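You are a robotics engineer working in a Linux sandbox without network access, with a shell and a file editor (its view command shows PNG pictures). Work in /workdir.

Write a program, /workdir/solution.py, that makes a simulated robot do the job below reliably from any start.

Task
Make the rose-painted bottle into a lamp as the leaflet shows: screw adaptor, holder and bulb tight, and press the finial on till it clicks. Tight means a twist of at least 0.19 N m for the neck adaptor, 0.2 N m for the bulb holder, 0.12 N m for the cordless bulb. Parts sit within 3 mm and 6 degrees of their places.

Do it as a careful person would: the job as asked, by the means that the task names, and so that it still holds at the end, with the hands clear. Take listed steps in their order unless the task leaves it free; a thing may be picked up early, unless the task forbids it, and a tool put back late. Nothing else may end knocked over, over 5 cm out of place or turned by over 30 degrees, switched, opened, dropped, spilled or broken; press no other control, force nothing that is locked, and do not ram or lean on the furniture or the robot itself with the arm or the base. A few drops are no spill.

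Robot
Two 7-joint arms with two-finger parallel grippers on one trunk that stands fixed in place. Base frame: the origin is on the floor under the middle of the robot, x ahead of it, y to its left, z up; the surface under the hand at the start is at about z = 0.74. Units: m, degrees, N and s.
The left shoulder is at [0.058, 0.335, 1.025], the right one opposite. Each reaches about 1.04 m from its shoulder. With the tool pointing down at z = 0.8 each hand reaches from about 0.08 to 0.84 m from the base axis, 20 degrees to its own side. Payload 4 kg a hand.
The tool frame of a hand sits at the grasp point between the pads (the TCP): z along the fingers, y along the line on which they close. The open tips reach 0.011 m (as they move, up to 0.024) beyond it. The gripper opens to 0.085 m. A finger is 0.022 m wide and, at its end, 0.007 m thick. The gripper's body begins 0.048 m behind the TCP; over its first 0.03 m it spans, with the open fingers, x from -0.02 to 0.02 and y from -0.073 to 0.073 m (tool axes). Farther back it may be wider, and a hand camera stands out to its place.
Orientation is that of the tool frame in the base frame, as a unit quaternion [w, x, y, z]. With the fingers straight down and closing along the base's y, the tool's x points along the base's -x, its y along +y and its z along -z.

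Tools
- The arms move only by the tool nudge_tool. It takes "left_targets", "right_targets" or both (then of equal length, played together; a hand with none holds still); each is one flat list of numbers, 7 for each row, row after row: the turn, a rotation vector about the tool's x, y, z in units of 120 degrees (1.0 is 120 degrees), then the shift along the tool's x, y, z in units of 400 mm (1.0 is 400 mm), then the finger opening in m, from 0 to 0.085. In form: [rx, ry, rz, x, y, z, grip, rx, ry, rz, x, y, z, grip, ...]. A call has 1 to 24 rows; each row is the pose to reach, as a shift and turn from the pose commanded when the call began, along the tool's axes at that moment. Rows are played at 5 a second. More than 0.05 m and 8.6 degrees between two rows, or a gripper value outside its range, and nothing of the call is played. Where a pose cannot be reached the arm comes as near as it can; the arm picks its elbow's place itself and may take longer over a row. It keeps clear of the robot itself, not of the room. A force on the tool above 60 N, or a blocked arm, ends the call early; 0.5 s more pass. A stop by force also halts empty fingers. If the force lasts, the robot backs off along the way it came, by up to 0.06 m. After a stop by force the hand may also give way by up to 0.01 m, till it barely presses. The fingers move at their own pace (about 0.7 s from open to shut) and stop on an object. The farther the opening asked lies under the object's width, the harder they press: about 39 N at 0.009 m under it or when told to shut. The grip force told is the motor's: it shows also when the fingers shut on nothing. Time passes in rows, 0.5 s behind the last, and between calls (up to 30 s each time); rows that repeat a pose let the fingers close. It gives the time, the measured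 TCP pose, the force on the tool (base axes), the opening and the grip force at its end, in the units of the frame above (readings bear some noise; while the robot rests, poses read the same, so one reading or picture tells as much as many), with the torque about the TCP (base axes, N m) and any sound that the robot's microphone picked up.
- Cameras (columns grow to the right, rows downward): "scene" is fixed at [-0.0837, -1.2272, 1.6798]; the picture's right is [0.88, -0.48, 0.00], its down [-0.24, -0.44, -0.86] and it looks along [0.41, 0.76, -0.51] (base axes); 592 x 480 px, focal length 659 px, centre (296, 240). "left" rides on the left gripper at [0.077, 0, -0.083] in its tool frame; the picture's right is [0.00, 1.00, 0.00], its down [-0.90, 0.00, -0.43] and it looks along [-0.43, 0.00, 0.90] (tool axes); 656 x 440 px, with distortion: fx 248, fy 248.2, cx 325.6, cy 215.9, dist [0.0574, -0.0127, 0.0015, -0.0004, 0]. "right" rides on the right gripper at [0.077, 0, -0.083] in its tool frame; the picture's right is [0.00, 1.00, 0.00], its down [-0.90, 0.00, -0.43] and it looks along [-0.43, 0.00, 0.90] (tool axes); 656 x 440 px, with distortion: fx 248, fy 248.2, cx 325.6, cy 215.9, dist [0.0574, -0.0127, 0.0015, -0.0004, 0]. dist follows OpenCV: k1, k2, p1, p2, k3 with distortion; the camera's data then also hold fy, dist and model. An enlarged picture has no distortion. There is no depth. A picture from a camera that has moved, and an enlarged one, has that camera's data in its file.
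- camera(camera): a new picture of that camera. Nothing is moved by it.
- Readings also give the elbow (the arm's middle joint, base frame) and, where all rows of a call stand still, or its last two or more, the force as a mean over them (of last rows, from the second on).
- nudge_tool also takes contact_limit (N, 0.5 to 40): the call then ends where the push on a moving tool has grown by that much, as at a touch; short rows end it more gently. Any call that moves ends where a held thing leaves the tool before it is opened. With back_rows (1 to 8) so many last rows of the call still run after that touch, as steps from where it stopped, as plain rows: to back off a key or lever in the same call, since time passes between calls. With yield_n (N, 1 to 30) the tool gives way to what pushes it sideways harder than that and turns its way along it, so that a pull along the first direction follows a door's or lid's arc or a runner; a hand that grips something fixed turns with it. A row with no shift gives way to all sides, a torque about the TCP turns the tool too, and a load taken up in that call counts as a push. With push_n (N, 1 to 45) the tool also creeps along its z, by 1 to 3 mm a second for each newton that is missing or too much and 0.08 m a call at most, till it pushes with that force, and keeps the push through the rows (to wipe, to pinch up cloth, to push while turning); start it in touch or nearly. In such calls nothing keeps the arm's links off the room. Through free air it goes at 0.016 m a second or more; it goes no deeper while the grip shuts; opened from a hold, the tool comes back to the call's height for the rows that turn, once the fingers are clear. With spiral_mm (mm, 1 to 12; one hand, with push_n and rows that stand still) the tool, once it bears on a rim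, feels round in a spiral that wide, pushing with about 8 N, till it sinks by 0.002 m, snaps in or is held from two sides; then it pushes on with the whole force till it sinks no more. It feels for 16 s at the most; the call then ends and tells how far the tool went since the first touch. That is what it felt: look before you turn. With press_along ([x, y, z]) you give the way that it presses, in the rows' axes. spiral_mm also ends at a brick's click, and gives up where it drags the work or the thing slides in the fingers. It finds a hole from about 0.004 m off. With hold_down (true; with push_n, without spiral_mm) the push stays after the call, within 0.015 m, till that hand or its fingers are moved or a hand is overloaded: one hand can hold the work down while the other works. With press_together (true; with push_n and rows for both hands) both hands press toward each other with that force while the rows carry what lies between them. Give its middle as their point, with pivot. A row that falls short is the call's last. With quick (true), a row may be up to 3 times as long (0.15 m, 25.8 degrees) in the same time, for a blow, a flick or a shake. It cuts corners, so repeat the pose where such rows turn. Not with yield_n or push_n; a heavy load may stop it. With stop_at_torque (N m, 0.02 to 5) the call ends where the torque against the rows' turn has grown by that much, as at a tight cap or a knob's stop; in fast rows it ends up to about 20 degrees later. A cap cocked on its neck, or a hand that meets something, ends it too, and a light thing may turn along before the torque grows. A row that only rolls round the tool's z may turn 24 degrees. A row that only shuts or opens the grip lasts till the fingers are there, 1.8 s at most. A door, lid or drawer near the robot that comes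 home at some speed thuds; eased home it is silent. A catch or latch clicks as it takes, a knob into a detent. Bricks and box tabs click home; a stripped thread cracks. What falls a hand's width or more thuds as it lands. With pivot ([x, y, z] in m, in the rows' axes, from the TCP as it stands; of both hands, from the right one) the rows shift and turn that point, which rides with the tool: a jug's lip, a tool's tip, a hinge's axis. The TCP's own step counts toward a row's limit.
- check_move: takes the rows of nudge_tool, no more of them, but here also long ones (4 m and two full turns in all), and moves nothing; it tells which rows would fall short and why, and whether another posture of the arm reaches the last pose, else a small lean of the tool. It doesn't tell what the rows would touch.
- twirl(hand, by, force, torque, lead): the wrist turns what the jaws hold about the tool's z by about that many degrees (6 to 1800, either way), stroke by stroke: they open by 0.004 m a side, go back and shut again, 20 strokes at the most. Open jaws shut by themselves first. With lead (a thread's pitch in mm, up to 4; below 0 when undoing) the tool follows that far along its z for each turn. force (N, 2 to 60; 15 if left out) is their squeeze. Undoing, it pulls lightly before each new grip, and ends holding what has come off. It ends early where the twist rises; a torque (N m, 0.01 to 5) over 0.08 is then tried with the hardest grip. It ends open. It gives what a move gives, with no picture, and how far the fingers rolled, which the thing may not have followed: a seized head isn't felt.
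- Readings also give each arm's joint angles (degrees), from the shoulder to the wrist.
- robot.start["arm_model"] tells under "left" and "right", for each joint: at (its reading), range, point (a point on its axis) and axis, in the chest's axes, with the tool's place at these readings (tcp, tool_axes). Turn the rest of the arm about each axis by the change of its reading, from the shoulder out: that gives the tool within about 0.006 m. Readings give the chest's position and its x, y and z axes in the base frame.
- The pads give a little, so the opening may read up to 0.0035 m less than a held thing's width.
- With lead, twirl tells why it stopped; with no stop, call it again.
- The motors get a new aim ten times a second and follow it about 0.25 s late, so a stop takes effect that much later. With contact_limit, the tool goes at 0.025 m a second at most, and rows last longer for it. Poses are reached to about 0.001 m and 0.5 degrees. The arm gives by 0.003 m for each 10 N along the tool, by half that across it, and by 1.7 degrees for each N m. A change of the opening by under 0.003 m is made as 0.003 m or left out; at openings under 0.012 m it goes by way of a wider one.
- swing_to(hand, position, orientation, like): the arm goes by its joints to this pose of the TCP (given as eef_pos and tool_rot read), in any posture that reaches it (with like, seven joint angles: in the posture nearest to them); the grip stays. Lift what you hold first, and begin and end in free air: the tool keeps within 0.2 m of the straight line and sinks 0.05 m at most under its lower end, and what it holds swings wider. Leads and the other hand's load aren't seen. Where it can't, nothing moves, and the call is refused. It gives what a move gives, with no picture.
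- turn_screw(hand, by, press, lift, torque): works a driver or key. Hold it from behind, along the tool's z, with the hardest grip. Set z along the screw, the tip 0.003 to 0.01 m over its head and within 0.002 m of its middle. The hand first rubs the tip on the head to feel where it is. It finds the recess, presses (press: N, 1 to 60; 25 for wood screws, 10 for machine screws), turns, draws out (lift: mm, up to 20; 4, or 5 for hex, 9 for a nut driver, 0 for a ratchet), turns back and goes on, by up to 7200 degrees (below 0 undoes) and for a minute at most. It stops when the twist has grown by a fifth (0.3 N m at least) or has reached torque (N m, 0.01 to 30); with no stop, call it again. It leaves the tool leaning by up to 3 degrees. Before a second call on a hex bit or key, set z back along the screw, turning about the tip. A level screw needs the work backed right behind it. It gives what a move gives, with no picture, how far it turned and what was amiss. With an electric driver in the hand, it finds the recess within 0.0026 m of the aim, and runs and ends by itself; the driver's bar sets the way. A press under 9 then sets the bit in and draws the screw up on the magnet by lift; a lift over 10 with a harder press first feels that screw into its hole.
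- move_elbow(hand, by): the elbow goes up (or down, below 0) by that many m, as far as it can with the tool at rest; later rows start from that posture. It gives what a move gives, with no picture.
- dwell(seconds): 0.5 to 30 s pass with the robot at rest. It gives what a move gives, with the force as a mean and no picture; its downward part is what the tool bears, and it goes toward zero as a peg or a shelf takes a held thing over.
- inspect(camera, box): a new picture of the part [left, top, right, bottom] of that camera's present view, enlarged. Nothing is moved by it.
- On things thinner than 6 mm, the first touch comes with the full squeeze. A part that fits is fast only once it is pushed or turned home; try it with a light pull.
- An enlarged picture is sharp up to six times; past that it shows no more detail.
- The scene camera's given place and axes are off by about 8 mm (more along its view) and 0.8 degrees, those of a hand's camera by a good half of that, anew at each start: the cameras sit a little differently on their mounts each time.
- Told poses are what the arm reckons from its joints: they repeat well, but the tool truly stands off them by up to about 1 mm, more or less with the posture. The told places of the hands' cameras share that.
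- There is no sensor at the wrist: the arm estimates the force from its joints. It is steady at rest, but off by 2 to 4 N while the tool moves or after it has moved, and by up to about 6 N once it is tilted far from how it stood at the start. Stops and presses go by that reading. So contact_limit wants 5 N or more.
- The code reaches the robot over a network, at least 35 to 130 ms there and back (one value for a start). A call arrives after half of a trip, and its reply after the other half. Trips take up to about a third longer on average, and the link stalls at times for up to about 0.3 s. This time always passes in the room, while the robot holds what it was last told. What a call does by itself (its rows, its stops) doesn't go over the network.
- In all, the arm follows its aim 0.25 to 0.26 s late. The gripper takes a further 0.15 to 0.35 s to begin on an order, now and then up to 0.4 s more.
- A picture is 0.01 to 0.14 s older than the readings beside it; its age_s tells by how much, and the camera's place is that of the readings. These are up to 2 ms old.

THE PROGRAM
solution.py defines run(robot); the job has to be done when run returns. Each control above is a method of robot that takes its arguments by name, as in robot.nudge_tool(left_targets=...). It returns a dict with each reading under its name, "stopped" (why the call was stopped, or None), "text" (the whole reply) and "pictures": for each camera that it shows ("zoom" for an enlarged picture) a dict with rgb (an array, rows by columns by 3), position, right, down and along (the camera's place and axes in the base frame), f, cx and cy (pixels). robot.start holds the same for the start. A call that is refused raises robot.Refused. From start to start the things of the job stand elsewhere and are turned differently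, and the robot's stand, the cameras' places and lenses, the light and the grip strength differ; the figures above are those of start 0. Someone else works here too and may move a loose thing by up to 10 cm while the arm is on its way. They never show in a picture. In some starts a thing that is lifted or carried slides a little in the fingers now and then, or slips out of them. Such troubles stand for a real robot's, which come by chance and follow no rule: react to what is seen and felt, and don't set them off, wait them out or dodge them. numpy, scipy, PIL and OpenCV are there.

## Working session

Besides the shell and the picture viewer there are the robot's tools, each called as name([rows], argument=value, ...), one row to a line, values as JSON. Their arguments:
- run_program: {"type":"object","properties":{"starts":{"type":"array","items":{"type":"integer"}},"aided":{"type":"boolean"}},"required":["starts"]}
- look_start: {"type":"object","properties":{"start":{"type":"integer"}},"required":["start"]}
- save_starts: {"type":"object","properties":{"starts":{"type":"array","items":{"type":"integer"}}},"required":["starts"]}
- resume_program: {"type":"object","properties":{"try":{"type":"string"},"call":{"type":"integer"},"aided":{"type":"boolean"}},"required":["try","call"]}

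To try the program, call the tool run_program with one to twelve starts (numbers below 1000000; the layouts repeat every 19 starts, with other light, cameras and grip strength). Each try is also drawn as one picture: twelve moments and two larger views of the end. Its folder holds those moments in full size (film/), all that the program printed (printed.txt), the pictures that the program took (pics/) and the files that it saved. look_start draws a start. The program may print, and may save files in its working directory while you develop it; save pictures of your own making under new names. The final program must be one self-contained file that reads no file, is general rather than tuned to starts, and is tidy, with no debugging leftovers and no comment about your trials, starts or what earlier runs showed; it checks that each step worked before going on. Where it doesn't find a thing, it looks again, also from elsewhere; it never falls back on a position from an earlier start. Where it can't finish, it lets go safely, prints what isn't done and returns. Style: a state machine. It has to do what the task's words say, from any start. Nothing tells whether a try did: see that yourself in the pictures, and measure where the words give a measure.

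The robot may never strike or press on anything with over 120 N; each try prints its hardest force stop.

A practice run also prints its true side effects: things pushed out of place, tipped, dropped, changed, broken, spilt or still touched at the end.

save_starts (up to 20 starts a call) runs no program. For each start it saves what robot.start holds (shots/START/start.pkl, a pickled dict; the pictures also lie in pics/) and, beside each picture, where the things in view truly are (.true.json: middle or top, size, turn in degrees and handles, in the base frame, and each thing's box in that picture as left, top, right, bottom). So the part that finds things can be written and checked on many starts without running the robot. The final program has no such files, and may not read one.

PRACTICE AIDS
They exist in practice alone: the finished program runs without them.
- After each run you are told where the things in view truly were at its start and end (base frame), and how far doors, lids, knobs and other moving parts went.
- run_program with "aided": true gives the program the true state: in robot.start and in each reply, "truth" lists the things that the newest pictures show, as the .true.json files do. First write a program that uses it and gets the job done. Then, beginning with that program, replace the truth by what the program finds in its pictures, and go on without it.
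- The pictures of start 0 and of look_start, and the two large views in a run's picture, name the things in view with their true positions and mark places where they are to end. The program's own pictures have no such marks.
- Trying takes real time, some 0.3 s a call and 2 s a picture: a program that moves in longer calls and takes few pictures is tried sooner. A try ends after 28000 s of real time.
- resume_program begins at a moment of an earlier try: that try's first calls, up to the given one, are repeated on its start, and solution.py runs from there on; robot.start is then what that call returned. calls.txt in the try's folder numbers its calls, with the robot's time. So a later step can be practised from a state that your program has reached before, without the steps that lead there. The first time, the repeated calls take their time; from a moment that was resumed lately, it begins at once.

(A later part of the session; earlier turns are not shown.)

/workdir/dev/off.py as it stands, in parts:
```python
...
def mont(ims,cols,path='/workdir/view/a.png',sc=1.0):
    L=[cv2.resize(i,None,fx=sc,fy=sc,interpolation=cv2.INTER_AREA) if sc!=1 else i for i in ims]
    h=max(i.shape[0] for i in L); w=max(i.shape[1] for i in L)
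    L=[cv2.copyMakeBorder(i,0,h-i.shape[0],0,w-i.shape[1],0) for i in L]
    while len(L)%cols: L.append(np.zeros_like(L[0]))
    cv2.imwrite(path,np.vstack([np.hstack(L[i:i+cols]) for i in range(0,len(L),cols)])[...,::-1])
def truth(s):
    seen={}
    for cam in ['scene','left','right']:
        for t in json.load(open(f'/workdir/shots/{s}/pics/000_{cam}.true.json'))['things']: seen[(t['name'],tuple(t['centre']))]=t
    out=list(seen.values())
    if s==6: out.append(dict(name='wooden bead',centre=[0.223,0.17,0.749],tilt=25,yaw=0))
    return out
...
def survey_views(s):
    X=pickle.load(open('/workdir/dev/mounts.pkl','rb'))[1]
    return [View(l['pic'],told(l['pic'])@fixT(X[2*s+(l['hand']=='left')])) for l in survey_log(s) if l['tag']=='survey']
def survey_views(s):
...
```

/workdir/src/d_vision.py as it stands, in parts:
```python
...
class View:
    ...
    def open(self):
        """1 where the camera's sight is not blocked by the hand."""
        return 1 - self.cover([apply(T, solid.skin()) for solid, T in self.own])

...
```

```bash
cd /workdir; cat src/a_math.py src/b_solids.py src/c_parts.py
```

```text
"""Builds the bottle lamp of the leaflet with two arms.

A state machine runs the leaflet's steps in order. Every part is found by fitting its model to the
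edges in pictures from the hand cameras; every step is checked, and done again where it failed.
Poses are 4 x 4 matrices in the base frame; lengths are in metres, outlines of parts in millimetres.
"""
import functools
import itertools

import cv2
import numpy as np
from scipy.spatial.transform import Rotation

MM = 0.001
X, Y, UP = np.eye(3)
DOWN = np.diag([-1.0, 1.0, -1.0])


# ---------------------------------------------------------------- geometry

def norm(v):
    return np.linalg.norm(v, axis=-1)


def unit(v):
    v = np.asarray(v, float)
    return v / np.maximum(norm(v), 1e-12)[..., None]


def rot(axis, degrees):
    return Rotation.from_rotvec(np.radians(degrees) * unit(axis)).as_matrix()


def rotvec(R):
    return Rotation.from_matrix(R).as_rotvec(degrees=True)


def turns(k, a):
    """Rotations about coordinate axis k by the angles a (radians, any shape)."""
    i, j = (k + 1) % 3, (k + 2) % 3
    R = np.zeros(np.shape(a) + (3, 3))
    R[..., k, k] = 1
    R[..., i, i] = R[..., j, j] = np.cos(a)
    R[..., j, i] = np.sin(a)
    R[..., i, j] = -np.sin(a)
    return R


def angle(a, b):
    return np.degrees(np.arccos(np.clip((unit(a) * unit(b)).sum(-1), -1, 1)))


def align(a, b):
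    """The shortest rotation that takes direction a to direction b."""
    axis = np.cross(a, b)
    return rot(axis if norm(axis) > 1e-9 else np.cross(a, [0.6, 0.8, 0.01]), angle(a, b))


def heading(degrees):
    return np.array([np.cos(np.radians(degrees)), np.sin(np.radians(degrees)), 0.0])


def bearing(v):
    return np.degrees(np.arctan2(v[1], v[0]))


def flat(v):
    return np.asarray(v) * [1.0, 1.0, 0.0]


def pose(p=(0, 0, 0), R=np.eye(3)):
    T = np.eye(4)
    T[:3, :3], T[:3, 3] = R, p
    return T


def inv(T):
    return pose(-T[:3, :3].T @ T[:3, 3], T[:3, :3].T)


def apply(T, points):
    return np.asarray(points) @ T[:3, :3].T + T[:3, 3]


def shifted(T, by):
    return pose(T[:3, 3] + by, T[:3, :3])


def turned(T, R, about):
    """Pose T after the rotation R about a point."""
    return pose(about + R @ (T[:3, 3] - about), R @ T[:3, :3])


def along(z):
    return pose((0, 0, z))


def between(A, B, share):
    w = rotvec(A[:3, :3].T @ B[:3, :3])
    return pose(A[:3, 3] + share * (B[:3, 3] - A[:3, 3]), A[:3, :3] @ rot(w, share * norm(w)))


def apart(A, B):
    """Distance (m) and angle (degrees) between two poses."""
    return norm(A[:3, 3] - B[:3, 3]), norm(rotvec(A[:3, :3].T @ B[:3, :3]))


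# ---------------------------------------------------------------- solids

class Box:
    """A box between two corners (mm)."""

    def __init__(self, low, high):
        self.low, self.high = np.minimum(low, high) * MM, np.maximum(low, high) * MM

    def distance(self, points):
        d = np.maximum(self.low - points, points - self.high)
        return norm(np.maximum(d, 0)) + np.minimum(d.max(-1), 0)

    def skin(self):
        """Points on the surface."""
        return np.array(list(itertools.product(*(np.linspace(a, b, 2 + int((b - a) / 0.016)) for a, b in zip(self.low, self.high)))))

    def crossing(self, points, eye, inset):
        """From where to where, as shares of the way to the eye, each sight line runs through the bounds."""
        step = eye - points
        step = np.where(np.abs(step) < 1e-9, 1e-9, step)
        a, b = (self.low + inset - points) / step, (self.high - inset - points) / step
        return np.maximum(np.minimum(a, b).max(-1), 0), np.minimum(np.maximum(a, b).min(-1), 1)

    def hides(self, points, eye):
        first, last = self.crossing(points, eye, 0.1 * MM)
        return last > first

    def edges(self, eye):
        """The edges seen from the eye: both ends, the outward direction, and whether they bound the outline."""
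        ends, found = (self.low, self.high), []
        for k, si, sj in itertools.product(range(3), (0, 1), (0, 1)):
            i, j = (k + 1) % 3, (k + 2) % 3
            a, out = self.low.copy(), np.zeros(3)
            a[i], a[j], out[i], out[j] = ends[si][i], ends[sj][j], 2 * si - 1, 2 * sj - 1
            b = a.copy()
            b[k] = self.high[k]
            front = out * (eye - a) > 0
            if front.any():
                found.append((a, b, out, front.sum() == 1))
        return [np.array(column) for column in zip(*found)]


class Lathe(Box):
    """A round (or with four sides, square) solid about z, from a closed outline of radius and height (mm)
    that runs outward at the bottom and inward at the top."""
    CELL, PAD = 0.25, 8.0

    def __init__(self, outline, sides=40):
        outline = np.array(outline, float)
        self.square = sides == 4
        reach, bottom, top = outline[:, 0].max(), outline[:, 1].min(), outline[:, 1].max()
        super().__init__((-reach, -reach, bottom), (reach, reach, top))
        self.floor = bottom - self.PAD
        cells = (outline - (0, self.floor)) / self.CELL
        cells[outline[:, 0] == 0, 0] = -4
        inside = np.zeros((int((top - self.floor + self.PAD) / self.CELL), int((reach + self.PAD) / self.CELL)), np.uint8)
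        cv2.fillPoly(inside, [np.round(cells * 16).astype(np.int32)], 1, shift=4)
        outer, inner = (cv2.distanceTransform(m, cv2.DIST_L2, 5) for m in (1 - inside, inside))
        self.field = (outer - np.maximum(inner - 1, 0)) * self.CELL * MM

        step = unit(np.roll(outline, -1, 0) - outline)
        a = (np.arange(sides) + 0.5) * 2 * np.pi / sides
        r = outline[:, :1] * MM * (np.sqrt(2) if self.square else 1.0)
        self.corners = np.stack(np.broadcast_arrays(r * np.cos(a), r * np.sin(a), outline[:, 1:] * MM), -1)
        a = a + np.pi / sides
        self.normals = np.stack(np.broadcast_arrays(step[:, 1:] * np.cos(a), step[:, 1:] * np.sin(a), -step[:, :1]), -1)
        self.sharp = (angle(step, np.roll(step, 1, 0)) > 48)[:, None]
        self.real = (outline[:, :1] > 0), (outline[:, :1] + np.roll(outline[:, :1], -1, 0) > 0)

    def distance(self, points):
        r = np.abs(points[..., :2]).max(-1) if self.square else np.hypot(points[..., 0], points[..., 1])
        u, v = r / MM / self.CELL, (points[..., 2] / MM - self.floor) / self.CELL
        i, j = np.clip(v, 0, self.field.shape[0] - 1), np.minimum(u, self.field.shape[1] - 1)
        near = self.field[(i + 0.5).astype(int), (j + 0.5).astype(int)]
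        beyond = np.hypot(v - i, u - j) * self.CELL * MM
        return np.where(beyond > 0, np.maximum(near + 0.7 * beyond, super().distance(points)), near)

    def skin(self):
        rings = self.corners[:, ::self.corners.shape[1] // (4 if self.square else 10)]
        if self.square:
            rings = np.concatenate([rings + share * (np.roll(rings, 1, 1) - rings) for share in (0, 0.25, 0.5, 0.75)], 1)
        steps = [np.linspace(a, b, 1 + int(norm(b - a).max() / 0.012), endpoint=False) for a, b in zip(rings, np.roll(rings, -1, 0))]
        return np.unique(np.concatenate(steps).reshape(-1, 3).round(5), axis=0)

    def hides(self, points, eye):
        first, last = self.crossing(points, eye, 0.0)
        hidden = last > first
        share = first[hidden, None] + (last - first)[hidden, None] * np.linspace(0.02, 1, 32) ** 1.5
        start = points[hidden, None]
        hidden[hidden] = self.distance(start + share[..., None] * (eye - start)).min(-1, initial=1) < -0.3 * MM
        return hidden

    def edges(self, eye):
        front = ((eye - self.corners) * self.normals).sum(-1) > 0
        found = []
        for axis, sharp in ((0, self.sharp), (1, self.square)):
            other = np.roll(front, 1, axis)
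            keep = ((front != other) | (sharp & front)) & self.real[axis]
            found.append((self.corners[keep], np.roll(self.corners, -1, 1 - axis)[keep],
                          (self.normals + np.roll(self.normals, 1, axis))[keep], (front != other)[keep]))
        return [np.concatenate(column) for column in zip(*found)]


class Wire:
    """Straight edges (pairs of ends, mm) that are always in view and hide nothing."""

    def __init__(self, segments):
        self.ends = np.array(segments, float) * MM

    def distance(self, points):
        return np.ones(points.shape[:-1])

    def hides(self, points, eye):
        return np.zeros(len(points), bool)

    def edges(self, eye):
        a, b = self.ends[:, 0], self.ends[:, 1]
        return a, b, np.cross(b - a, eye - a), np.ones(len(a), bool)


def placed(solids, T):
    """A list of solids as (solid, pose) pairs."""
    return [(s, T) for s in solids]


def moved(body, T):
    return [(s, T @ S) for s, S in body]


def hidden(body, points, eye):
    """Which points the (solid, pose) pairs hide from the eye."""
    out = np.zeros(len(points), bool)
    for solid, T in body:
        back = inv(T)
        out |= solid.hides(apply(back, points), apply(back, eye))
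    return out


def clearance(body, points):
    """Distance of points (..., 3) from the nearest of the (solid, pose) pairs."""
    out = np.full(points.shape[:-1], 1.0)
    for solid, T in body:
        out = np.minimum(out, solid.distance(apply(inv(T), points)))
    return out


# ---------------------------------------------------------------- the kit and the hand

def circle(radius, z):
    points = [radius * heading(a) + z * UP for a in range(0, 361, 15)]
    return Wire(list(zip(points, points[1:])))


class Kind:
    """A kind of part: its solids (z is up in the lamp, 0 its underside), colour and symmetry."""

    def __init__(self, name, colour, solids, sides=0):
        self.name, self.colour, self.sides = name, colour, sides
        self.body = placed(solids, np.eye(4))
        self.solids = [s for s in solids if isinstance(s, Box)]
        self.height = max(s.high[2] for s in self.solids)
        self.radius = max(s.high[0] for s in self.solids)
        self.middle = UP * self.height / 2
        self.skin = np.concatenate([s.skin() for s in self.solids])

    def at(self, T):
        return moved(self.body, T)


BEAD = [(5.5, 0), (8.5, 0), (12.3, 1.5), (14.25, 4), (14.5, 6.5), (14.25, 9), (12.3, 11.5), (8.5, 13), (5.5, 13)]
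FOOT = Kind('foot', 'stone', [Lathe([(0, 0), (55, 0), (55, 24), (51, 28), (31.7, 28), (29.7, 26), (29.7, 12), (0, 12)], 64)])
BOTTLE = Kind('bottle', 'pink', [Lathe([
    (0, 0), (26.5, 0), (29, 2.7), (29, 84), (27.7, 92), (23.9, 100), (19, 108), (14.9, 116), (12.9, 124), (12.8, 144),
    (13.4, 145), (13.4, 150), (9.5, 150), (9.5, 130), (0, 130)])])
ADAPTOR = Kind('neck adaptor', 'brass', [Lathe([
    (0, 14), (14.2, 14), (14.2, 0.7), (14.9, 0), (17.5, 0), (17.5, 17), (4.85, 17), (4.8, 79), (3.8, 80), (0, 80)])])
DISH = Kind('dish', 'brass', [Lathe([(5.5, 0), (9, 0), (21, 1.5), (21, 8.5), (5.5, 8.5)])])
BLACK_BEAD = Kind('black bead', 'black', [Lathe(BEAD)])
WHITE_BEAD = Kind('white bead', 'white', [Lathe(BEAD)])
BASE = Kind('shade base', 'black', [circle(5.55, 3.6), Lathe([
    (0, 0), (41, 0), (41, 17.6), (38, 17.6), (38, 3.5), (34.35, 3.5), (34.35, 16.4), (31.5, 16.4), (31.5, 3.5), (0, 3.5)], 4)], 4)
HOLDER = Kind('bulb holder', 'white', [Lathe([(0, 10), (5.2, 10), (5.2, 0), (15, 0), (15, 34), (7.5, 34), (7.5, 22), (0, 22)])])
BULB = Kind('bulb', 'white', [Lathe([
    (0, 0), (4, 0), (6.6, 2.5), (6.6, 15), (8.3, 15), (10.4, 20.5), (15.6, 28), (17.5, 35.3), (15.7, 42.5), (10.3, 48.6), (0, 50)])])
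PANEL = Kind('panel', 'pink', [Box((-32, -1.5, 0), (32, 1.5, 88))], 2)
ROOF = Kind('roof', 'black', [Lathe([(0, 0), (33, 0), (33, 7), (44, 7), (44, 10), (12, 19.2), (0, 19.2)], 4),
                              Lathe([(0, 19), (11, 19), (11, 33), (2.9, 33), (2.9, 40.2), (2.1, 41), (0, 41)])], 4)
FINIAL = Kind('finial', 'brass', [Lathe([
    (0, 8), (3, 8), (3, 0), (7.9, 0), (7.9, 9), (9.8, 13.2), (10, 18), (7, 23), (2.5, 24.9), (0, 25.2)])])

TABLE, BOARD_TOP = 0.740, 0.749
# The board, seen from its middle with x away from the robot: plate, panel rack, bulb stand and peg.
BOARD = [Box((-150, -357, -9), (150, 357, 0)), Box((-70, -352, 0), (70, -268, 29)),
         Box((-15, -225, 0), (15, -195, 18)), Box((-97, -208, 0), (-87, -198, 9))]
RACK = [pose((x * MM, -0.310, 0.003), rot(UP, 90)) for x in (-54, -18, 18, 54)]

MOUNT = pose((0.0768, 0, -0.0824), Rotation.from_matrix([[0, -0.903, -0.4296], [1, 0, 0], [0, -0.4296, 0.903]]).as_matrix())
WIDE = 0.085


def tip(opening):
    """How far the fingertips reach beyond the TCP."""
    return np.sqrt(0.0575 ** 2 - (0.037 - (WIDE - opening) / 2) ** 2) - 0.033


def hand_edges(opening):
    """The edges of pads and palm that the hand's own camera sees."""
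    t, h, found = tip(opening) / MM, opening / 2 / MM, []
    for side in (1, -1):
        found.append(np.array([
            [(-11, h, t - 35), (-11, h, t - 7)], [(-5, h, t), (5, h, t)], [(-10, h, t - 37.2), (9, h, t - 37.2)],
            [(10.9, h + 1.4, t - 35), (10.9, h + 1.4, t - 6)], [(10.9, h + 6.5, t - 35), (10.9, h + 6.5, t - 6)],
            [(11, h + 2, t - 37.5), (11, h + 6, t - 37.5)], [(10.3, h + 1.5, t - 2.6), (10.3, h + 6, t - 2.6)],
            [(10, 8.9, -48.4), (10, 14.3, -48.4)], [(10, 2, -50), (10, 6.9, -48.65)], [(10, 15.35, -49), (10, 15.35, -52.4)],
        ]) * (1, side, 1))
    return placed([Wire(np.concatenate(found))], np.eye(4))


def hand_solids(opening):
    """Boxes that cover the hand as its own camera sees it."""
    t, h = tip(opening) / MM, opening / 2 / MM
    fingers = [Box((-11.6, side * (h - 0.5), t - 40), (11.6, side * (h + 14.5), t + 0.6)) for side in (1, -1)]
    return placed(fingers + [Box((-21, -80, -75), (21, 80, t - 37))], np.eye(4))


def hand_balls(opening):
    """Balls (x, y, z, radius) that fill hand and wrist; the first PAD_BALLS are the pads."""
    t, h, balls = tip(opening) / MM, opening / 2 / MM, []
    balls += [(x, side * (h + 3.5), t - z, 3.5) for side in (1, -1) for x in (-7.5, 0, 7.5) for z in (3.5, 11, 21, 32)]
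    for side in (1, -1):
        balls += [(x, side * (h + 9), t - z, 5) for x in (-3.5, 3.5) for z in (11, 21, 31)]
        balls += [(x, side * (h + 9), t - 46, 10) for x in (-11, 11)] + [(0, side * (h + 21), t - 51, 14)]
        balls += [(x, side * (h / 2 + 12), t / 2 - 64, 13) for x in (-9, 9)]
        balls += [(0, side * (h / 2 + 38), -58, 15), (0, side * 55, -78, 18), (0, side * 8, -58, 9.6), (0, side * 22, -92, 30)]
        balls += [(52, side * 24, -155, 28)]
    balls += [(0, 0, -100, 40), (83, 0, -97, 23), (58, 0, -115, 20), (-42, 0, -92, 20), (-42, 0, -115, 20)]
    balls += [(0, 0, -z, 52) for z in (150, 195, 240, 280)]
    return np.array(balls) * MM


PAD_BALLS = 24
```

```bash
cd /workdir; cat src/d_vision.py src/e_find.py
```

```text
# ---------------------------------------------------------------- pictures and model fits

CAMERA_PLAY = 0.7 * MM


def ramp(value, low, high):
    return np.clip((value - low) / (high - low), 0, 1)


class View:
    """One picture without distortion, with the camera's pose, the solids that block its sight,
    and the hue that wood has in this camera."""

    def __init__(self, picture, camera, own=(), wood=(0, 0)):
        self.rgb = np.asarray(picture['rgb'])
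        self.f, self.centre = picture['f'], np.array([picture['cx'], picture['cy']]) - 0.5
        self.size = np.array(self.rgb.shape[1::-1])
        self.camera, self.own, self.wood = camera, list(own), wood
        smooth = cv2.GaussianBlur(self.rgb.astype(np.float32), (0, 0), 0.8)
        level = smooth.mean(-1) + 30
        self.features = np.dstack([0.6 * np.log(level), (smooth[..., 0] - smooth[..., 1]) / level,
                                   (smooth[..., 1] - smooth[..., 2]) / level])
        self.slopes = {}

    def hues(self):
        """Per pixel, the logarithms of red over green, of blue over green and of green."""
        red, green, blue = np.moveaxis(np.log(cv2.GaussianBlur(self.rgb.astype(np.float32), (0, 0), 1.0) + 4), -1, 0)
        return np.dstack([red - green, blue - green, green])

    def tones(self):
        """For each colour of the kit, and for the bare table, how well each pixel matches (0 to 1)."""
        u, v, level = np.moveaxis(self.hues - np.float32([*self.wood, 0]), -1, 0)
        wood = np.hypot(u, v) < 0.07
        light = level - (np.median(level[wood]) if wood.mean() > 0.05 else np.log(115))
        green = ramp(-u, 0.36, 0.5)
        pale, rosy = ramp(0.81 * v - 0.59 * u, 0.09, 0.2) * (1 - green), 0.81 * u + 0.59 * v
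        grey, yellow = pale * ramp(-rosy, -0.11, -0.05), ramp(-v, 0.1, 0.28)
        tones = dict(stone=grey, black=grey * ramp(-light, -0.25, -0.02), white=grey * ramp(light, -0.3, 0.05),
                     pink=np.maximum(pale * ramp(rosy, 0.03, 0.09), 0.3 * grey), table=(1 - pale) * (1 - yellow),
                     brass=np.maximum(yellow, 0.6 * ramp(level, np.log(215), np.log(245))))
        return {name: tone.astype(np.float32) for name, tone in tones.items()}

    def open(self):
        """1 where the camera's sight is not blocked by the hand."""
        return 1 - self.cover([apply(T, solid.skin()) for solid, T in self.own])

    def cover(self, clouds):
        """1 where the convex hull of one of the point clouds lies in the picture."""
        mask = np.zeros(self.rgb.shape[:2], np.float32)
        for points in clouds:
            points = points[apply(inv(self.camera), points)[:, 2] > 0.012]
            if len(points) > 2:
                cv2.fillConvexPoly(mask, cv2.convexHull(self.project(points).clip(-9000, 9000).astype(np.int32)), 1)
        return mask

    def sees(self, points):
        """Pixels of the points, and 1 for those in the picture and clear of the hand."""
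        pixels = self.project(points)
        return pixels, self.within(pixels) * sample(self.open, pixels)

    def project(self, points):
        local = apply(inv(self.camera), points)
        return self.centre + self.f * local[..., :2] / np.maximum(local[..., 2:], 1e-3)

    def ray(self, pixels):
        pixels = np.asarray(pixels, float)
        return unit(np.concatenate([(pixels - self.centre) / self.f, np.ones_like(pixels[..., :1])], -1) @ self.camera[:3, :3].T)

    def at_height(self, pixels, z):
        ray, eye = self.ray(pixels), self.camera[:3, 3]
        return eye + ray * (z - eye[2]) / np.minimum(ray[..., 2:], -1e-3)

    def within(self, pixels, border=3):
        return ((pixels > border) & (pixels < self.size - 1 - border)).all(-1)


def sample(image, pixels):
    pixels = np.asarray(pixels, np.float32)
    count = pixels.size // 2
    rows = np.resize(pixels, (count // 256 + 1, 256, 2))
    found = cv2.remap(image, rows, None, cv2.INTER_LINEAR, borderMode=cv2.BORDER_REPLICATE)
    return found.reshape((-1,) + image.shape[2:])[:count].reshape(pixels.shape[:-1] + image.shape[2:])


def contour(body, view, others, count):
    """Points along the visible edges of a body, their outward normals in the picture, and which bound the outline."""
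    eye, parts = view.camera[:3, 3], []
    for solid, T in body:
        a, b, out, rim = solid.edges(apply(inv(T), eye))
        parts.append((apply(T, a), apply(T, b), out @ T[:3, :3].T, rim))
    a, b, out, rim = (np.concatenate(column) for column in zip(*parts))
    span = view.project(b) - view.project(a)
    length = norm(span) * (view.within(view.project(a), -200) | view.within(view.project(b), -200))
    ends = np.cumsum(length)
    stations = np.arange(0.5, min(count, ends[-1] / 2)) * max(ends[-1] / count, 2)
    k = np.minimum(np.searchsorted(ends, stations), len(ends) - 1)
    points = b[k] + (a - b)[k] * ((ends[k] - stations) / np.maximum(length[k], 1e-9))[:, None]
    normals = unit(span[k][:, ::-1] * (1, -1))
    pixels = view.project(points)
    normals *= np.copysign(1, ((view.project(points + 1e-4 * out[k]) - pixels) * normals).sum(-1))[:, None]
    keep = view.within(pixels)
    keep[keep] = ~hidden(body + view.own + list(others), points[keep], eye)
    return points[keep], normals[keep], rim[k][keep]


def find_edges(view, pixels, normals, reach, tone=None):
    """For each point the offset (pixels) along its normal to the likeliest edge, and that edge's strength (0 to 1).
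    With a tone map, an edge counts more where the part's own colour ends at it."""
    step = np.maximum(reach / 5, 0.7)[:, None]
    offsets = np.arange(-13, 14) * step
    side = (normals[:, ::-1] * (1, -1))[:, None, None] * np.array([-1.5, 0, 1.5])[:, None]
    spots = (pixels[:, None] + offsets[..., None] * normals[:, None])[:, :, None] + side
    line = sample(view.features, spots).mean(2)
    slope = norm(line[:, 2:] - line[:, :-2]) / np.minimum(2 * step, 3)
    left, middle, right = slope[:, :-2], slope[:, 1:-1], slope[:, 2:]
    strength = middle ** 2 / (middle ** 2 + 0.022 ** 2) * ((middle >= left) & (middle >= right))
    liking = strength * (1 + 0.15 * np.log(middle / 0.022 + 1))
    if tone is not None:
        own = sample(tone[0], spots[:, :, 1])
        liking = liking * np.where(tone[1][:, None], 0.3 + np.clip(own[:, :-4] - own[:, 4:], -0.2, 0.7), 1)
    offsets = offsets[:, 2:-2] + step * np.clip(0.5 * (left - right) / np.minimum(left + right - 2 * middle, -1e-9), -1, 1)
    best = (liking * np.exp(-0.5 * (offsets / reach[:, None]) ** 2)).argmax(1)
    rows = np.arange(len(best))
    return offsets[rows, best], strength[rows, best]


def edge_support(view, pixels, normals, blur):
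    """How strongly the picture has an edge across each normal near each pixel (0 to 1), to within blur pixels."""
    level = max(0, int(np.log2(max(blur, 1))))
    if level not in view.slopes:
        small = cv2.resize(view.features, None, fx=0.5 ** level, fy=0.5 ** level, interpolation=cv2.INTER_AREA)
        gx, gy = (cv2.Sobel(small, cv2.CV_32F, *d) / 8 for d in ((1, 0), (0, 1)))
        tensor = np.dstack([(gx * gx).sum(-1), (gx * gy).sum(-1), (gy * gy).sum(-1)])
        view.slopes[level] = tensor / (tensor[..., :1] + tensor[..., 2:] + 0.03 ** 2)
    xx, xy, yy = np.moveaxis(sample(view.slopes[level], (pixels + 0.5) * 0.5 ** level - 0.5), -1, 0)
    u, v = normals[..., 0], normals[..., 1]
    return np.maximum((xx - yy) * (u * u - v * v) + 4 * xy * u * v, 0) * view.within(pixels)


def grid(reach, step):
    """Shifts (n, 3) within the reach along each axis, a step apart."""
    axes = [np.arange(-np.floor(r / s), np.floor(r / s) + 1) * s for r, s in zip(np.broadcast_to(reach, 3), np.broadcast_to(step, 3))]
    return np.stack(np.meshgrid(*axes), -1).reshape(-1, 3)


def scan(body, start, view, shifts, blur, others=(), count=70):
    """The support of a body's edges in a view for each shift of its pose; blur is the shifts' spacing (m)."""
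    points, normals, _ = contour(moved(body, start), view, others, count)
    if len(points) < 8:
        return np.zeros(len(shifts))
    scale = view.f / apply(inv(view.camera), points)[:, 2].mean()
    return edge_support(view, view.project(points + shifts[:, None]), normals, blur * scale).mean(-1)


class Fit:
    """A fitted pose, the share of the expected outline that was found on edges, and the spread (m) left in the position."""

    def __init__(self, T, score=0.0, points=0, spread=1.0):
        self.pose, self.score, self.points, self.spread = T, score, points, spread


def fit(body, start, views, slack, tilt, reach=3 * MM, others=(), colour=None, about=(0, 0, 0), count=200, passes=7):
    """Fits the pose of a body to the edges in the views. The pose may leave the start by about slack (m, along
    the base axes) and tilt (degrees, about them); reach is how far off the edges may be at first.
    Among several views each camera may be off by a little."""
    T, n = start, len(views)
    play = np.full(3 * n, CAMERA_PLAY if n > 1 else 1e-6)
    prior = np.diag(1 / np.concatenate([np.broadcast_to(slack, 3), np.radians(np.broadcast_to(tilt, 3)), play]) ** 2)
    offsets = np.zeros((n, 3))
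    for turn in range(passes):
        centre, rows = apply(T, about), []
        for k, view in enumerate(views):
            points, normals, rim = contour(moved(body, shifted(T, offsets[k])), view, others, count)
            if len(points) < 6:
                continue
            local = apply(inv(view.camera), points)
            scale = view.f / local[:, 2]
            fine = np.maximum(1.2, 0.25 * MM * scale)
            width = fine * np.maximum(reach * scale / fine, 1) ** max(1 - turn / (passes - 2), 0)
            gap, strength = find_edges(view, view.project(points), normals, width, colour and (view.tones[colour], rim))
            lever = np.c_[normals, -(normals * local[:, :2]).sum(1) / local[:, 2]] @ view.camera[:3, :3].T * scale[:, None]
            rows.append(np.c_[lever, np.cross(points - centre, lever), np.kron(np.eye(n)[k], lever),
                              gap, strength * np.where(rim, 1, 0.6), width, fine, rim])
        if not rows:
            return Fit(T)
        rows = np.concatenate(rows)
        J, (gap, strength, width, fine, rim) = rows[:, :-5], rows[:, -5:].T
        drift = np.r_[centre - apply(start, about), np.radians(rotvec(T[:3, :3] @ start[:3, :3].T)), offsets.ravel()]
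        step = np.zeros(len(prior))
        for narrow in (1.0, 0.6, 0.4):
            weight = strength / (1 + ((gap - J @ step) / (narrow * width)) ** 2) ** 2 / (2 * width * fine)
            H = J.T @ (J * weight[:, None]) + prior
            step = np.linalg.solve(H, J.T @ (weight * gap) - prior @ drift)
        T = shifted(turned(T, rot(step[3:6], np.degrees(norm(step[3:6]))), centre), step[:3])
        offsets = offsets + step[6:].reshape(n, 3)
    score = (rim * strength * np.exp(-0.5 * ((gap - J @ step) / fine) ** 2)).sum() / max(rim.sum(), 1)
    return Fit(T, float(score), int(rim.sum()), float(np.sqrt(np.linalg.eigvalsh(np.linalg.inv(H)[:3, :3]).max())))


# ---------------------------------------------------------------- finding things

def calibrate(picture, opening):
    """From a picture of the open fingers: the camera's true pose in the tool frame, the hue of grey, and the fit's score."""
    view, edges = View(picture, MOUNT), hand_edges(opening)
    shifts = grid((0.016, 0.016, 0.021), (0.001, 0.001, 0.003)) @ MOUNT[:3, :3].T
    start = pose(shifts[scan(edges, np.eye(4), view, shifts, MM).argmax()])
    found = fit(edges, start, [view], 0.02, 1.0, reach=MM, count=400, passes=10)
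    faces = grid((0.007, 0, 0.012), 0.002) + (0, 0, tip(opening) - 0.018)
    faces = np.concatenate([faces + side * opening / 2 * Y for side in (1, -1)])
    grey = np.median(sample(view.hues, view.project(apply(found.pose, faces))), 0)[:2]
    return inv(found.pose) @ MOUNT, grey, found.score


def wood_hue(views, grey):
    """The hue of the wooden table and board, which serves as white balance."""
    hues = np.concatenate([view.hues[::4, ::4, :2].reshape(-1, 2) for view in views])
    wood = grey + (0.21, -0.29)
    for reach in (0.2, 0.12, 0.06):
        near = hues[norm(hues - wood) < reach]
        wood = np.median(near, 0) if len(near) > 100 else wood
    return wood


CELL = 2 * MM


def table_map(views, colour, low, high, z):
    """How well the colour shows at height z in all views, on a grid (x, y) between two corners."""
    points = np.stack(np.meshgrid(np.arange(low[0], high[0], CELL), np.arange(low[1], high[1], CELL), z, indexing='ij'), -1)[:, :, 0]
    total = weight = 0
    for view in views:
        pixels, seen = view.sees(points)
        total, weight = total + seen * sample(view.tones[colour], pixels), weight + seen
    return ((total / np.maximum(weight, 0.5)) ** 2).astype(np.float32)


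@functools.cache
def footprint(kind, tilt, yaw):
    """A filter that answers with 1 to the shape of a part seen from above, and with 0 to an even colour."""
    R = rot(UP, yaw) @ rot(Y, tilt)
    reach = norm((kind.skin - kind.middle) @ R.T * (1, 1, 0)).max() + 6 * CELL
    half = int(reach / CELL)
    steps = np.arange(-half, half + 1) * CELL
    points = np.stack(np.meshgrid(steps, steps, np.arange(-7, 8) * min(kind.radius, 0.03) / 7, indexing='ij'), -1)
    inside = (clearance(kind.body, points @ R + kind.middle).min(-1) < MM).astype(np.uint8)
    band = cv2.dilate(inside, np.ones((11, 11), np.uint8)) - cv2.dilate(inside, np.ones((5, 5), np.uint8))
    return (inside / inside.sum() - band / band.sum()).astype(np.float32)


def resting(kind, R, place, ground):
    """The pose of a part turned by R, with its middle over a place and its lowest point on the ground."""
    z = ground - ((kind.skin - kind.middle) @ R.T)[:, 2].min()
    return pose(np.array([place[0], place[1], z]) - R @ kind.middle, R)


def colour_match(kind, T, views, others=()):
    """How far the part's colour, and no bare table, shows within its outline, and less of it outside."""
    inner, outer = [], []
    for view in views:
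        points, normals, rim = contour(kind.at(T), view, others, 100)
        if len(points) > 5:
            pixels, scale = view.project(points), view.f / norm(points - view.camera[:3, 3])[:, None]
            step = normals * np.maximum(2.5, 1.3 * MM * scale)
            outline = view.cover([apply(T, kind.skin)])
            outer += list(sample(view.tones[kind.colour], pixels + step)[sample(outline, pixels + step) < 0.5])
            inner += list((sample(view.tones[kind.colour], pixels - step) - 0.5 * sample(view.tones['table'], pixels - step))[rim])
    return float(np.mean(inner or [0]) - 0.5 * np.mean(outer or [0]))


def best_views(views, point, count):
    """The views that show a point largest, with its surroundings clear of the hand."""
    worth = [view.sees(point + grid(0.015, 0.015))[1].mean() ** 3 * view.f / norm(point - view.camera[:3, 3]) for view in views]
    return [views[k] for k in np.argsort(worth)[::-1][:count] if worth[k] > 0.2 * max(max(worth), 500)]


def match(kind, starts, views, slack, tilt, reach, others=(), keep=2):
    """The best fit of a part from several starting poses; its score includes the match of colour."""
    def attempt(start, **effort):
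        found = fit(kind.body, start, views, slack, tilt, colour=kind.colour, others=others, about=kind.middle, **effort)
        found.score *= ramp(colour_match(kind, found.pose, views, others), -0.2, 0.65) * ramp(found.points, 5, 25)
        return found
    if len(starts) > keep:
        rough = sorted((attempt(start, reach=reach, count=70, passes=5) for start in starts), key=lambda f: -f.score)
        starts, reach = [f.pose for f in rough[:keep]], reach / 2
    return max((attempt(start, reach=reach, passes=8) for start in starts), key=lambda f: f.score)


def search(kind, views, low, high, ground, tilts, count=4, others=()):
    """Fits of a part resting between two corners with one of the tilts, best first; ground gives the height under a place."""
    spots = []
    for tilt in tilts:
        z = apply(resting(kind, rot(Y, tilt), low, BOARD_TOP - 0.003), kind.middle)[2]
        shown = table_map(views, kind.colour, low, high, z)
        yaws = range(0, 360, 15) if tilt % 180 else range(0, 90, 10) if kind.sides else [0]
        answers = np.array([cv2.filter2D(shown, -1, footprint(kind, tilt, yaw), borderType=cv2.BORDER_CONSTANT) for yaw in yaws])
        best = answers.max(0)
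        for i, j in np.argwhere((best == cv2.dilate(best, np.ones((11, 11), np.uint8))) & (best > 0.15)):
            spots.append((best[i, j], np.array([low[0] + i * CELL, low[1] + j * CELL, z]), tilt, yaws[answers[:, i, j].argmax()]))
    found = []
    for _, place, tilt, yaw in sorted(spots, key=lambda spot: -spot[0])[:count]:
        near = best_views(views, place, 3)
        if near:
            starts = [resting(kind, R, place, ground(place)) for R in leanings(kind, tilt, yaw)]
            found.append(match(kind, starts, near, 0.01, 25, 4 * MM, others))
            skin = apply(found[-1].pose, kind.skin)
            found[-1].score *= ramp(-abs((skin[:, 2] - ground(skin)).min()), -0.014, -0.006)
    return sorted(found, key=lambda f: -f.score)


def leanings(kind, tilt, yaw):
    """Turns worth trying for a part whose footprint suggests this tilt and yaw."""
    R = rot(UP, yaw) @ rot(Y, tilt)
    if kind.height < 0.015 and tilt % 180 == 0:
        return [R] + [rot(heading(a), 32) @ R for a in range(0, 360, 60)]
    if tilt % 180 == 0 or kind.sides:
        return [R]
    turns_round = range(0, 360, 45) if kind.height < 0.03 else (0, 180)
    return [rot(UP, yaw + a) @ rot(Y, tilt + b) for a in turns_round for b in ((-32, 0) if kind.height < 0.03 else (0, 20))]


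def find_board(views, low, high):
    """The board's pose, from the rack with its four panels."""
    body = [(PANEL.solids[0], T) for T in RACK]
    faces = np.concatenate([apply(T, grid((0.026, 0, 0.005), (0.013, 1, 0.005)) + (0, 0, 0.078)) for T in RACK])
    beside = np.concatenate([faces + (0, 0, 0.022), apply(RACK[1], grid((0.04, 0.06, 0), 0.02) + (0, -0.018, 0.088))])
    places = grid((*(np.subtract(high, low)[:2] / 2), 0), 0.006) + (*(np.add(low, high)[:2] / 2), BOARD_TOP + 0.06)
    pink = table_map(views, 'pink', low, high, BOARD_TOP + 0.06)
    pink = cv2.blur(pink, (50, 25))[tuple(((places - (*low[:2], 0))[:, :2] / CELL).astype(int).clip(0, np.subtract(pink.shape, 1)).T)]
    places = places[pink > 0.3 * pink.max()] + (0, 0.310, -0.06)
    votes = 0
    for view in views:
        for points, sign in ((faces, 1), (beside, -1)):
            pixels, seen = view.sees(places[:, None] + points)
            votes = votes + sign * (seen * sample(view.tones['pink'], pixels)).mean(1)
    found = []
    for _ in range(6):
        place = places[votes.argmax()]
        votes[norm(places - place) < 0.025] = -9
        near = best_views(views, place + (0, -0.31, 0.05), 4)
        if near:
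            found.append(fit(body, pose(place), near, (0.02, 0.02, 0.002), (0.01, 0.01, 3), 6 * MM, placed(BOARD[1:2], pose(place)),
                             'pink', RACK[1][:3, 3], passes=10))
    return max(found, key=lambda f: f.score, default=Fit(np.eye(4)))
```

```bash
cd /workdir; cat dev/off.py dev/kin.py dev/f1.py dev/e3.py
```

```text
import glob,pickle,json,time,sys,os
for f in sorted(glob.glob('/workdir/src/*.py')): exec(compile(open(f).read(),f,'exec'))
np.set_printoptions(precision=4, suppress=True, linewidth=170)
def told(p): return pose(p['position'],Rotation.from_matrix(np.array([p['right'],p['down'],p['along']]).T).as_matrix())
NOM=pose((0.0768,0,-0.0824),Rotation.from_matrix(np.array([[0,1,0],[-0.9030,0,-0.4296],[-0.4296,0,0.9030]]).T).as_matrix())
def fixT(x): return pose(np.array(x[3:6])*MM,Rotation.from_rotvec(np.array(x[:3])*1e-3).as_matrix())
def survey_log(s): return pickle.load(open(glob.glob(f'/workdir/runs/0[01][089]_start{s}/log.pkl')[-1],'rb'))
def loadpic(path):
    p=json.load(open(path+'.json')); p['rgb']=cv2.imread(path+'.png')[...,::-1].copy(); return p
def overlay(view,body,others=(),img=None,col=(255,0,0),gamma=1.0,count=500):
    im=(255*(view.rgb/255.)**gamma).astype(np.uint8) if img is None else img
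    pts,n,rim=contour(body,view,others,count)
    for p,r in zip(view.project(pts),rim): cv2.circle(im,(int(round(p[0])),int(round(p[1]))),0,col if r else (0,255,255),-1)
    return im
def mont(ims,cols,path='/workdir/view/a.png',sc=1.0):
    L=[cv2.resize(i,None,fx=sc,fy=sc,interpolation=cv2.INTER_AREA) if sc!=1 else i for i in ims]
    h=max(i.shape[0] for i in L); w=max(i.shape[1] for i in L)
    L=[cv2.copyMakeBorder(i,0,h-i.shape[0],0,w-i.shape[1],0) for i in L]
    while len(L)%cols: L.append(np.zeros_like(L[0]))
    cv2.imwrite(path,np.vstack([np.hstack(L[i:i+cols]) for i in range(0,len(L),cols)])[...,::-1])
def truth(s):
    seen={}
    for cam in ['scene','left','right']:
        for t in json.load(open(f'/workdir/shots/{s}/pics/000_{cam}.true.json'))['things']: seen[(t['name'],tuple(t['centre']))]=t
    out=list(seen.values())
    if s==6: out.append(dict(name='wooden bead',centre=[0.223,0.17,0.749],tilt=25,yaw=0))
    return out
def plane(view,origin,ex,ey,ur,vr,ppm,gridmm=10,gamma=0.8):
    u=np.arange(ur[0],ur[1],1/ppm); v=np.arange(vr[1],vr[0],-1/ppm)
    P=np.array(origin)+u[None,:,None]*MM*np.array(ex)+v[:,None,None]*MM*np.array(ey)
    px=view.project(P); im=sample(view.rgb,px)*view.within(px)[...,None]; im=(255*(im/255.)**gamma).astype(np.uint8)
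    for a in np.arange(np.ceil(ur[0]/gridmm)*gridmm,ur[1],gridmm):
        x=int(round((a-ur[0])*ppm)); im[::4,x:x+1]=(0,0,255); cv2.putText(im,str(int(a)),(x+1,10),0,0.33,(255,0,0),1)
    for a in np.arange(np.ceil(vr[0]/gridmm)*gridmm,vr[1],gridmm):
        y=int(round((vr[1]-a)*ppm)); im[y:y+1,::4]=(0,0,255); cv2.putText(im,str(int(a)),(0,y-1),0,0.33,(255,0,0),1)
    return im
def survey_views(s):
    X=pickle.load(open('/workdir/dev/mounts.pkl','rb'))[1]
    return [View(l['pic'],told(l['pic'])@fixT(X[2*s+(l['hand']=='left')])) for l in survey_log(s) if l['tag']=='survey']
def survey_views(s):
    L=survey_log(s); out=[]
    for hand in('right','left'):
        l=[l for l in L if l['tag']=='fing' and l['hand']==hand][0]
        M,grey,sc=calibrate(l['pic'],l['read'][hand+'_opening'])
        V=[]
        for l in L:
            if l['tag']=='survey' and l['hand']==hand:
                tool=told(l['pic'])@inv(MOUNT); V.append(View(l['pic'],tool@M,moved(hand_solids(WIDE),tool)))
        w=wood_hue(V,grey)
        for v in V: v.wood=w; v.cal=(M,grey,sc)
        out+=V
    return out
def rot(axis, deg):
    return Rot.from_rotvec(np.radians(deg) * np.asarray(axis, float)).as_matrix()


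def turns(k, a):
    """Rotations about coordinate axis k by the angles a (radians, any shape)."""
    i, j = (k + 1) % 3, (k + 2) % 3
    R = np.zeros(np.shape(a) + (3, 3))
    R[..., k, k] = 1
    R[..., i, i] = R[..., j, j] = np.cos(a)
    R[..., j, i] = np.sin(a)
    R[..., i, j] = -np.sin(a)
    return R


def unit(v):
    v = np.asarray(v, float)
    return v / np.maximum(np.linalg.norm(v, axis=-1, keepdims=True), 1e-12)


class Chain:
    """Kinematics of one arm. Stretched upright, its joints turn about z, y, z, y, z, y, z."""
    AXES = (2, 1, 2, 1, 2, 1, 2)

    def __init__(self, model, chest):
        R, t, points, signs = np.eye(3), np.zeros(3), [], []
        for at, p, a, k in zip(model['at'], model['point'], model['axis'], self.AXES):
            p, a = np.array(p), unit(a)
            points.append(R @ p + t)
            signs.append(np.sign((R @ a)[k]))
            Q = rot(a, -at)
            R, t = R @ Q, R @ (p - Q @ p) + t
        self.points = np.array(points + [R @ model['tcp'] + t]) + chest
        self.signs = np.array(signs)
        self.tool = R @ np.array(model['tool_axes']).T
        self.low, self.high = np.array(model['range']).T
        self.shoulder = np.array([*self.points[0, :2], self.points[1, 2]])
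        self.upper, self.fore, self.hand = np.diff(self.points[[1, 3, 5, 7], 2])

    def forward(self, q):
        """Joint points (..., 8, 3; the last is the TCP) and tool rotation for angles in degrees."""
        a = np.radians(q) * self.signs
        R, P = np.eye(3), [np.broadcast_to(self.points[0], a.shape[:-1] + (3,))]
        for i, k in enumerate(self.AXES):
            R = R @ turns(k, a[..., i])
            P.append(P[-1] + R @ (self.points[i + 1] - self.points[i]))
        return np.stack(P, -2), R @ self.tool

    def _solve(self, wrist, R, swivel, s1, s5):
        v = wrist - self.shoulder
        d = np.linalg.norm(v, axis=-1)
        c = (d ** 2 - self.upper ** 2 - self.fore ** 2) / (2 * self.upper * self.fore)
        bend = np.arccos(np.clip(c, -1, 1))
        lift = np.arctan2(self.fore * np.sin(bend), self.upper + self.fore * np.cos(bend))
        n = v / d[..., None]
        side = unit(np.cross(UP, n))
        out = np.cos(swivel)[..., None] * np.cross(n, side) + np.sin(swivel)[..., None] * side
        z = np.cos(lift)[..., None] * n + np.sin(lift)[..., None] * out
        y = np.cross(out, n)
        upper = np.stack([np.cross(y, z), y, z], -1)
        rest = np.swapaxes(upper @ turns(1, bend), -1, -2) @ R @ self.tool.T

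        def zyz(M, s):
            return [np.arctan2(s * M[..., 1, 2], s * M[..., 0, 2]), s * np.arccos(np.clip(M[..., 2, 2], -1, 1)),
                    np.arctan2(s * M[..., 2, 1], -s * M[..., 2, 0])]
        return np.degrees(np.stack(zyz(upper, s1) + [bend] + zyz(rest, s5), -1)) * self.signs

    def inverse(self, p, R, swivel, s1=1.0, s5=1.0):
        """Angles for a tool pose, an elbow swivel (radians from straight up) and a shoulder and wrist branch.
        All arguments broadcast. Also gives the room to the nearest joint limit in degrees (below 0: no solution)."""
        shape = np.broadcast_shapes(p.shape[:-1], R.shape[:-2], np.shape(swivel), np.shape(s1), np.shape(s5))
        swivel = np.broadcast_to(swivel, shape)
        wrist = np.broadcast_to(p - self.hand * R[..., 2], shape + (3,))
        for _ in range(3):
            q = self._solve(wrist, R, swivel, s1, s5)
            miss = p - self.forward(q)[0][..., 7, :]
            wrist = wrist + miss
        room = np.minimum(q - self.low, self.high - q).min(-1)
        return q, np.where(np.linalg.norm(miss, axis=-1) < 0.003, room, -1.0)

    def branch(self, q):
        """The swivel and the two branch signs of a posture."""
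        P = self.forward(np.asarray(q, float))[0]
        a = np.radians(q) * self.signs
        z = turns(2, a[0]) @ turns(1, a[1]) @ UP
        n = unit(self.upper * z + self.fore * turns(2, a[0]) @ turns(1, a[1]) @ turns(2, a[2]) @ turns(1, a[3]) @ UP)
        side = unit(np.cross(UP, n))
        return np.arctan2(z @ side, z @ np.cross(n, side)), np.copysign(1, a[1]), np.copysign(1, a[5])
UP=np.array([0,0,1.])
exec(open('/workdir/dev/off.py').read())
XM=pickle.load(open('dev/mounts.pkl','rb'))[1]
for s in range(19):
    t0=time.time(); S=survey_views(s); t1=time.time()
    e=[]
    for k in (0,1):
        F=inv(MOUNT)@S[5*k].cal[0]; e.append((np.r_[np.radians(rotvec(F[:3,:3]))*1e3,F[:3,3]*1e3]-XM[2*s+k]).round(1))
    T=truth(s); c=np.mean([t['centre'] for t in T if 'panel' in t['name']],0)+[0,.31,-.047]
    b=find_board(S,(0.15,-0.65),(0.9,0.3))
    print(s,*e,round(S[0].cal[2],2),(S[0].wood-S[0].cal[1]).round(2),'board',round(b.score,2),((b.pose[:3,3]-c)*1e3).round(1),round(bearing(b.pose[:3,0]),1),round(t1-t0,1),round(time.time()-t1,1))
def run(robot):
    t0=time.time()
    h=H2(robot)
    h.log.append(dict(tag='start',start={k:v for k,v in robot.start.items() if k!='pictures'}))
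    for hand,sg in (('left',1),('right',-1)):
        p,_=h.pose(hand); h.go(hand,[p[0],p[1],max(p[2],1.08)])
    h.go('left',[0.4,0.5,1.1])
    for hand,sg in (('right',-1),('left',1)):
        for k,(x,y,yaw,tilt) in enumerate([(0.42,0.10,0,-10),(0.70,0.08,0,15),(0.62,0.32,45,0),(0.45,0.32,100,-10),(0.42,0.12,170,-5)]):
            R=Rz(yaw*sg)@Ry(-tilt)@DOWN
            a=R@unit([-0.43+0.903*0.36,0,0.903+0.43*0.36])
            p=np.array([x,y*sg,0.75])-a*0.42/-a[2]-R@CAM_P
            h.go(hand,p,R,step=0.049,rot=8.5,hold=1)
            z=h.shot(hand,[106,0,546,298],'survey')
            if k==0:
                h.shot(hand,[150,235,270,365],'fingL'); h.shot(hand,[381,235,501,365],'fingR'); h.shot(hand,[150,200,500,436],'fing')
            if k==9:
                print(hand,(h.pose(hand)[0]-p).round(3),h.r[hand+'_joint angles'],h.r['t'],round(time.time()-t0))
        if hand=='right': h.go(hand,[0.35,0.5*sg,1.1])
    h.save()
```

View /workdir/start0/pics/000_scene.png

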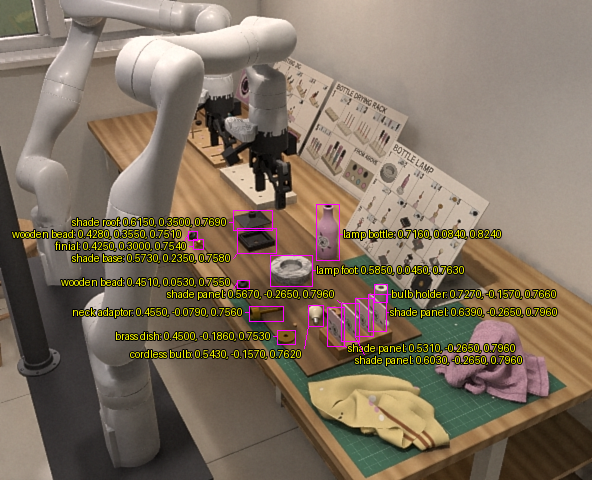

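```bash
cd /workdir; cat > dev/g1.py <<'E'
exec(open('/workdir/dev/off.py').read())
S=survey_views(3)
mont([v.rgb for v in S],3,sc=0.8)
for t in truth(3): print(t['name'],t['centre'],t.get('size'),t.get('yaw'),t.get('tilt'))
E
python dev/g1.py
```

```text
lamp foot [0.485, 0.045, 0.763] [0.11, 0.11, 0.028] -90.0 0
lamp bottle [0.6, 0.084, 0.824] [0.058, 0.058, 0.15] -68.0 0
brass dish [0.552, -0.101, 0.753] [0.042, 0.042, 0.009] 144.0 0
wooden bead [0.316, 0.098, 0.747] [0.029, 0.029, 0.013] 80.0 0
wooden bead [0.363, -0.004, 0.755] [0.029, 0.029, 0.013] -31.0 0
wooden bead [0.402, 0.104, 0.755] [0.029, 0.029, 0.013] 178.0 0
shade base [0.54, 0.197, 0.758] [0.082, 0.082, 0.018] -78.0 0
shade panel [0.431, -0.265, 0.796] [0.064, 0.003, 0.088] -90.0 0
shade panel [0.467, -0.265, 0.796] [0.064, 0.003, 0.088] -90.0 0
shade panel [0.503, -0.265, 0.796] [0.064, 0.003, 0.088] -90.0 0
shade panel [0.539, -0.265, 0.796] [0.064, 0.003, 0.088] -90.0 0
shade roof [0.515, 0.35, 0.769] [0.088, 0.088, 0.041] -90.0 0
neck adaptor [0.346, -0.227, 0.762] [0.035, 0.035, 0.08] -173.0 101
bulb holder [0.574, -0.025, 0.766] [0.03, 0.03, 0.034] 177.0 0
cordless bulb [0.602, -0.285, 0.762] [0.035, 0.035, 0.05] -146.0 72
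finial [0.385, 0.299, 0.759] [0.02, 0.02, 0.025] 67.0 90
```

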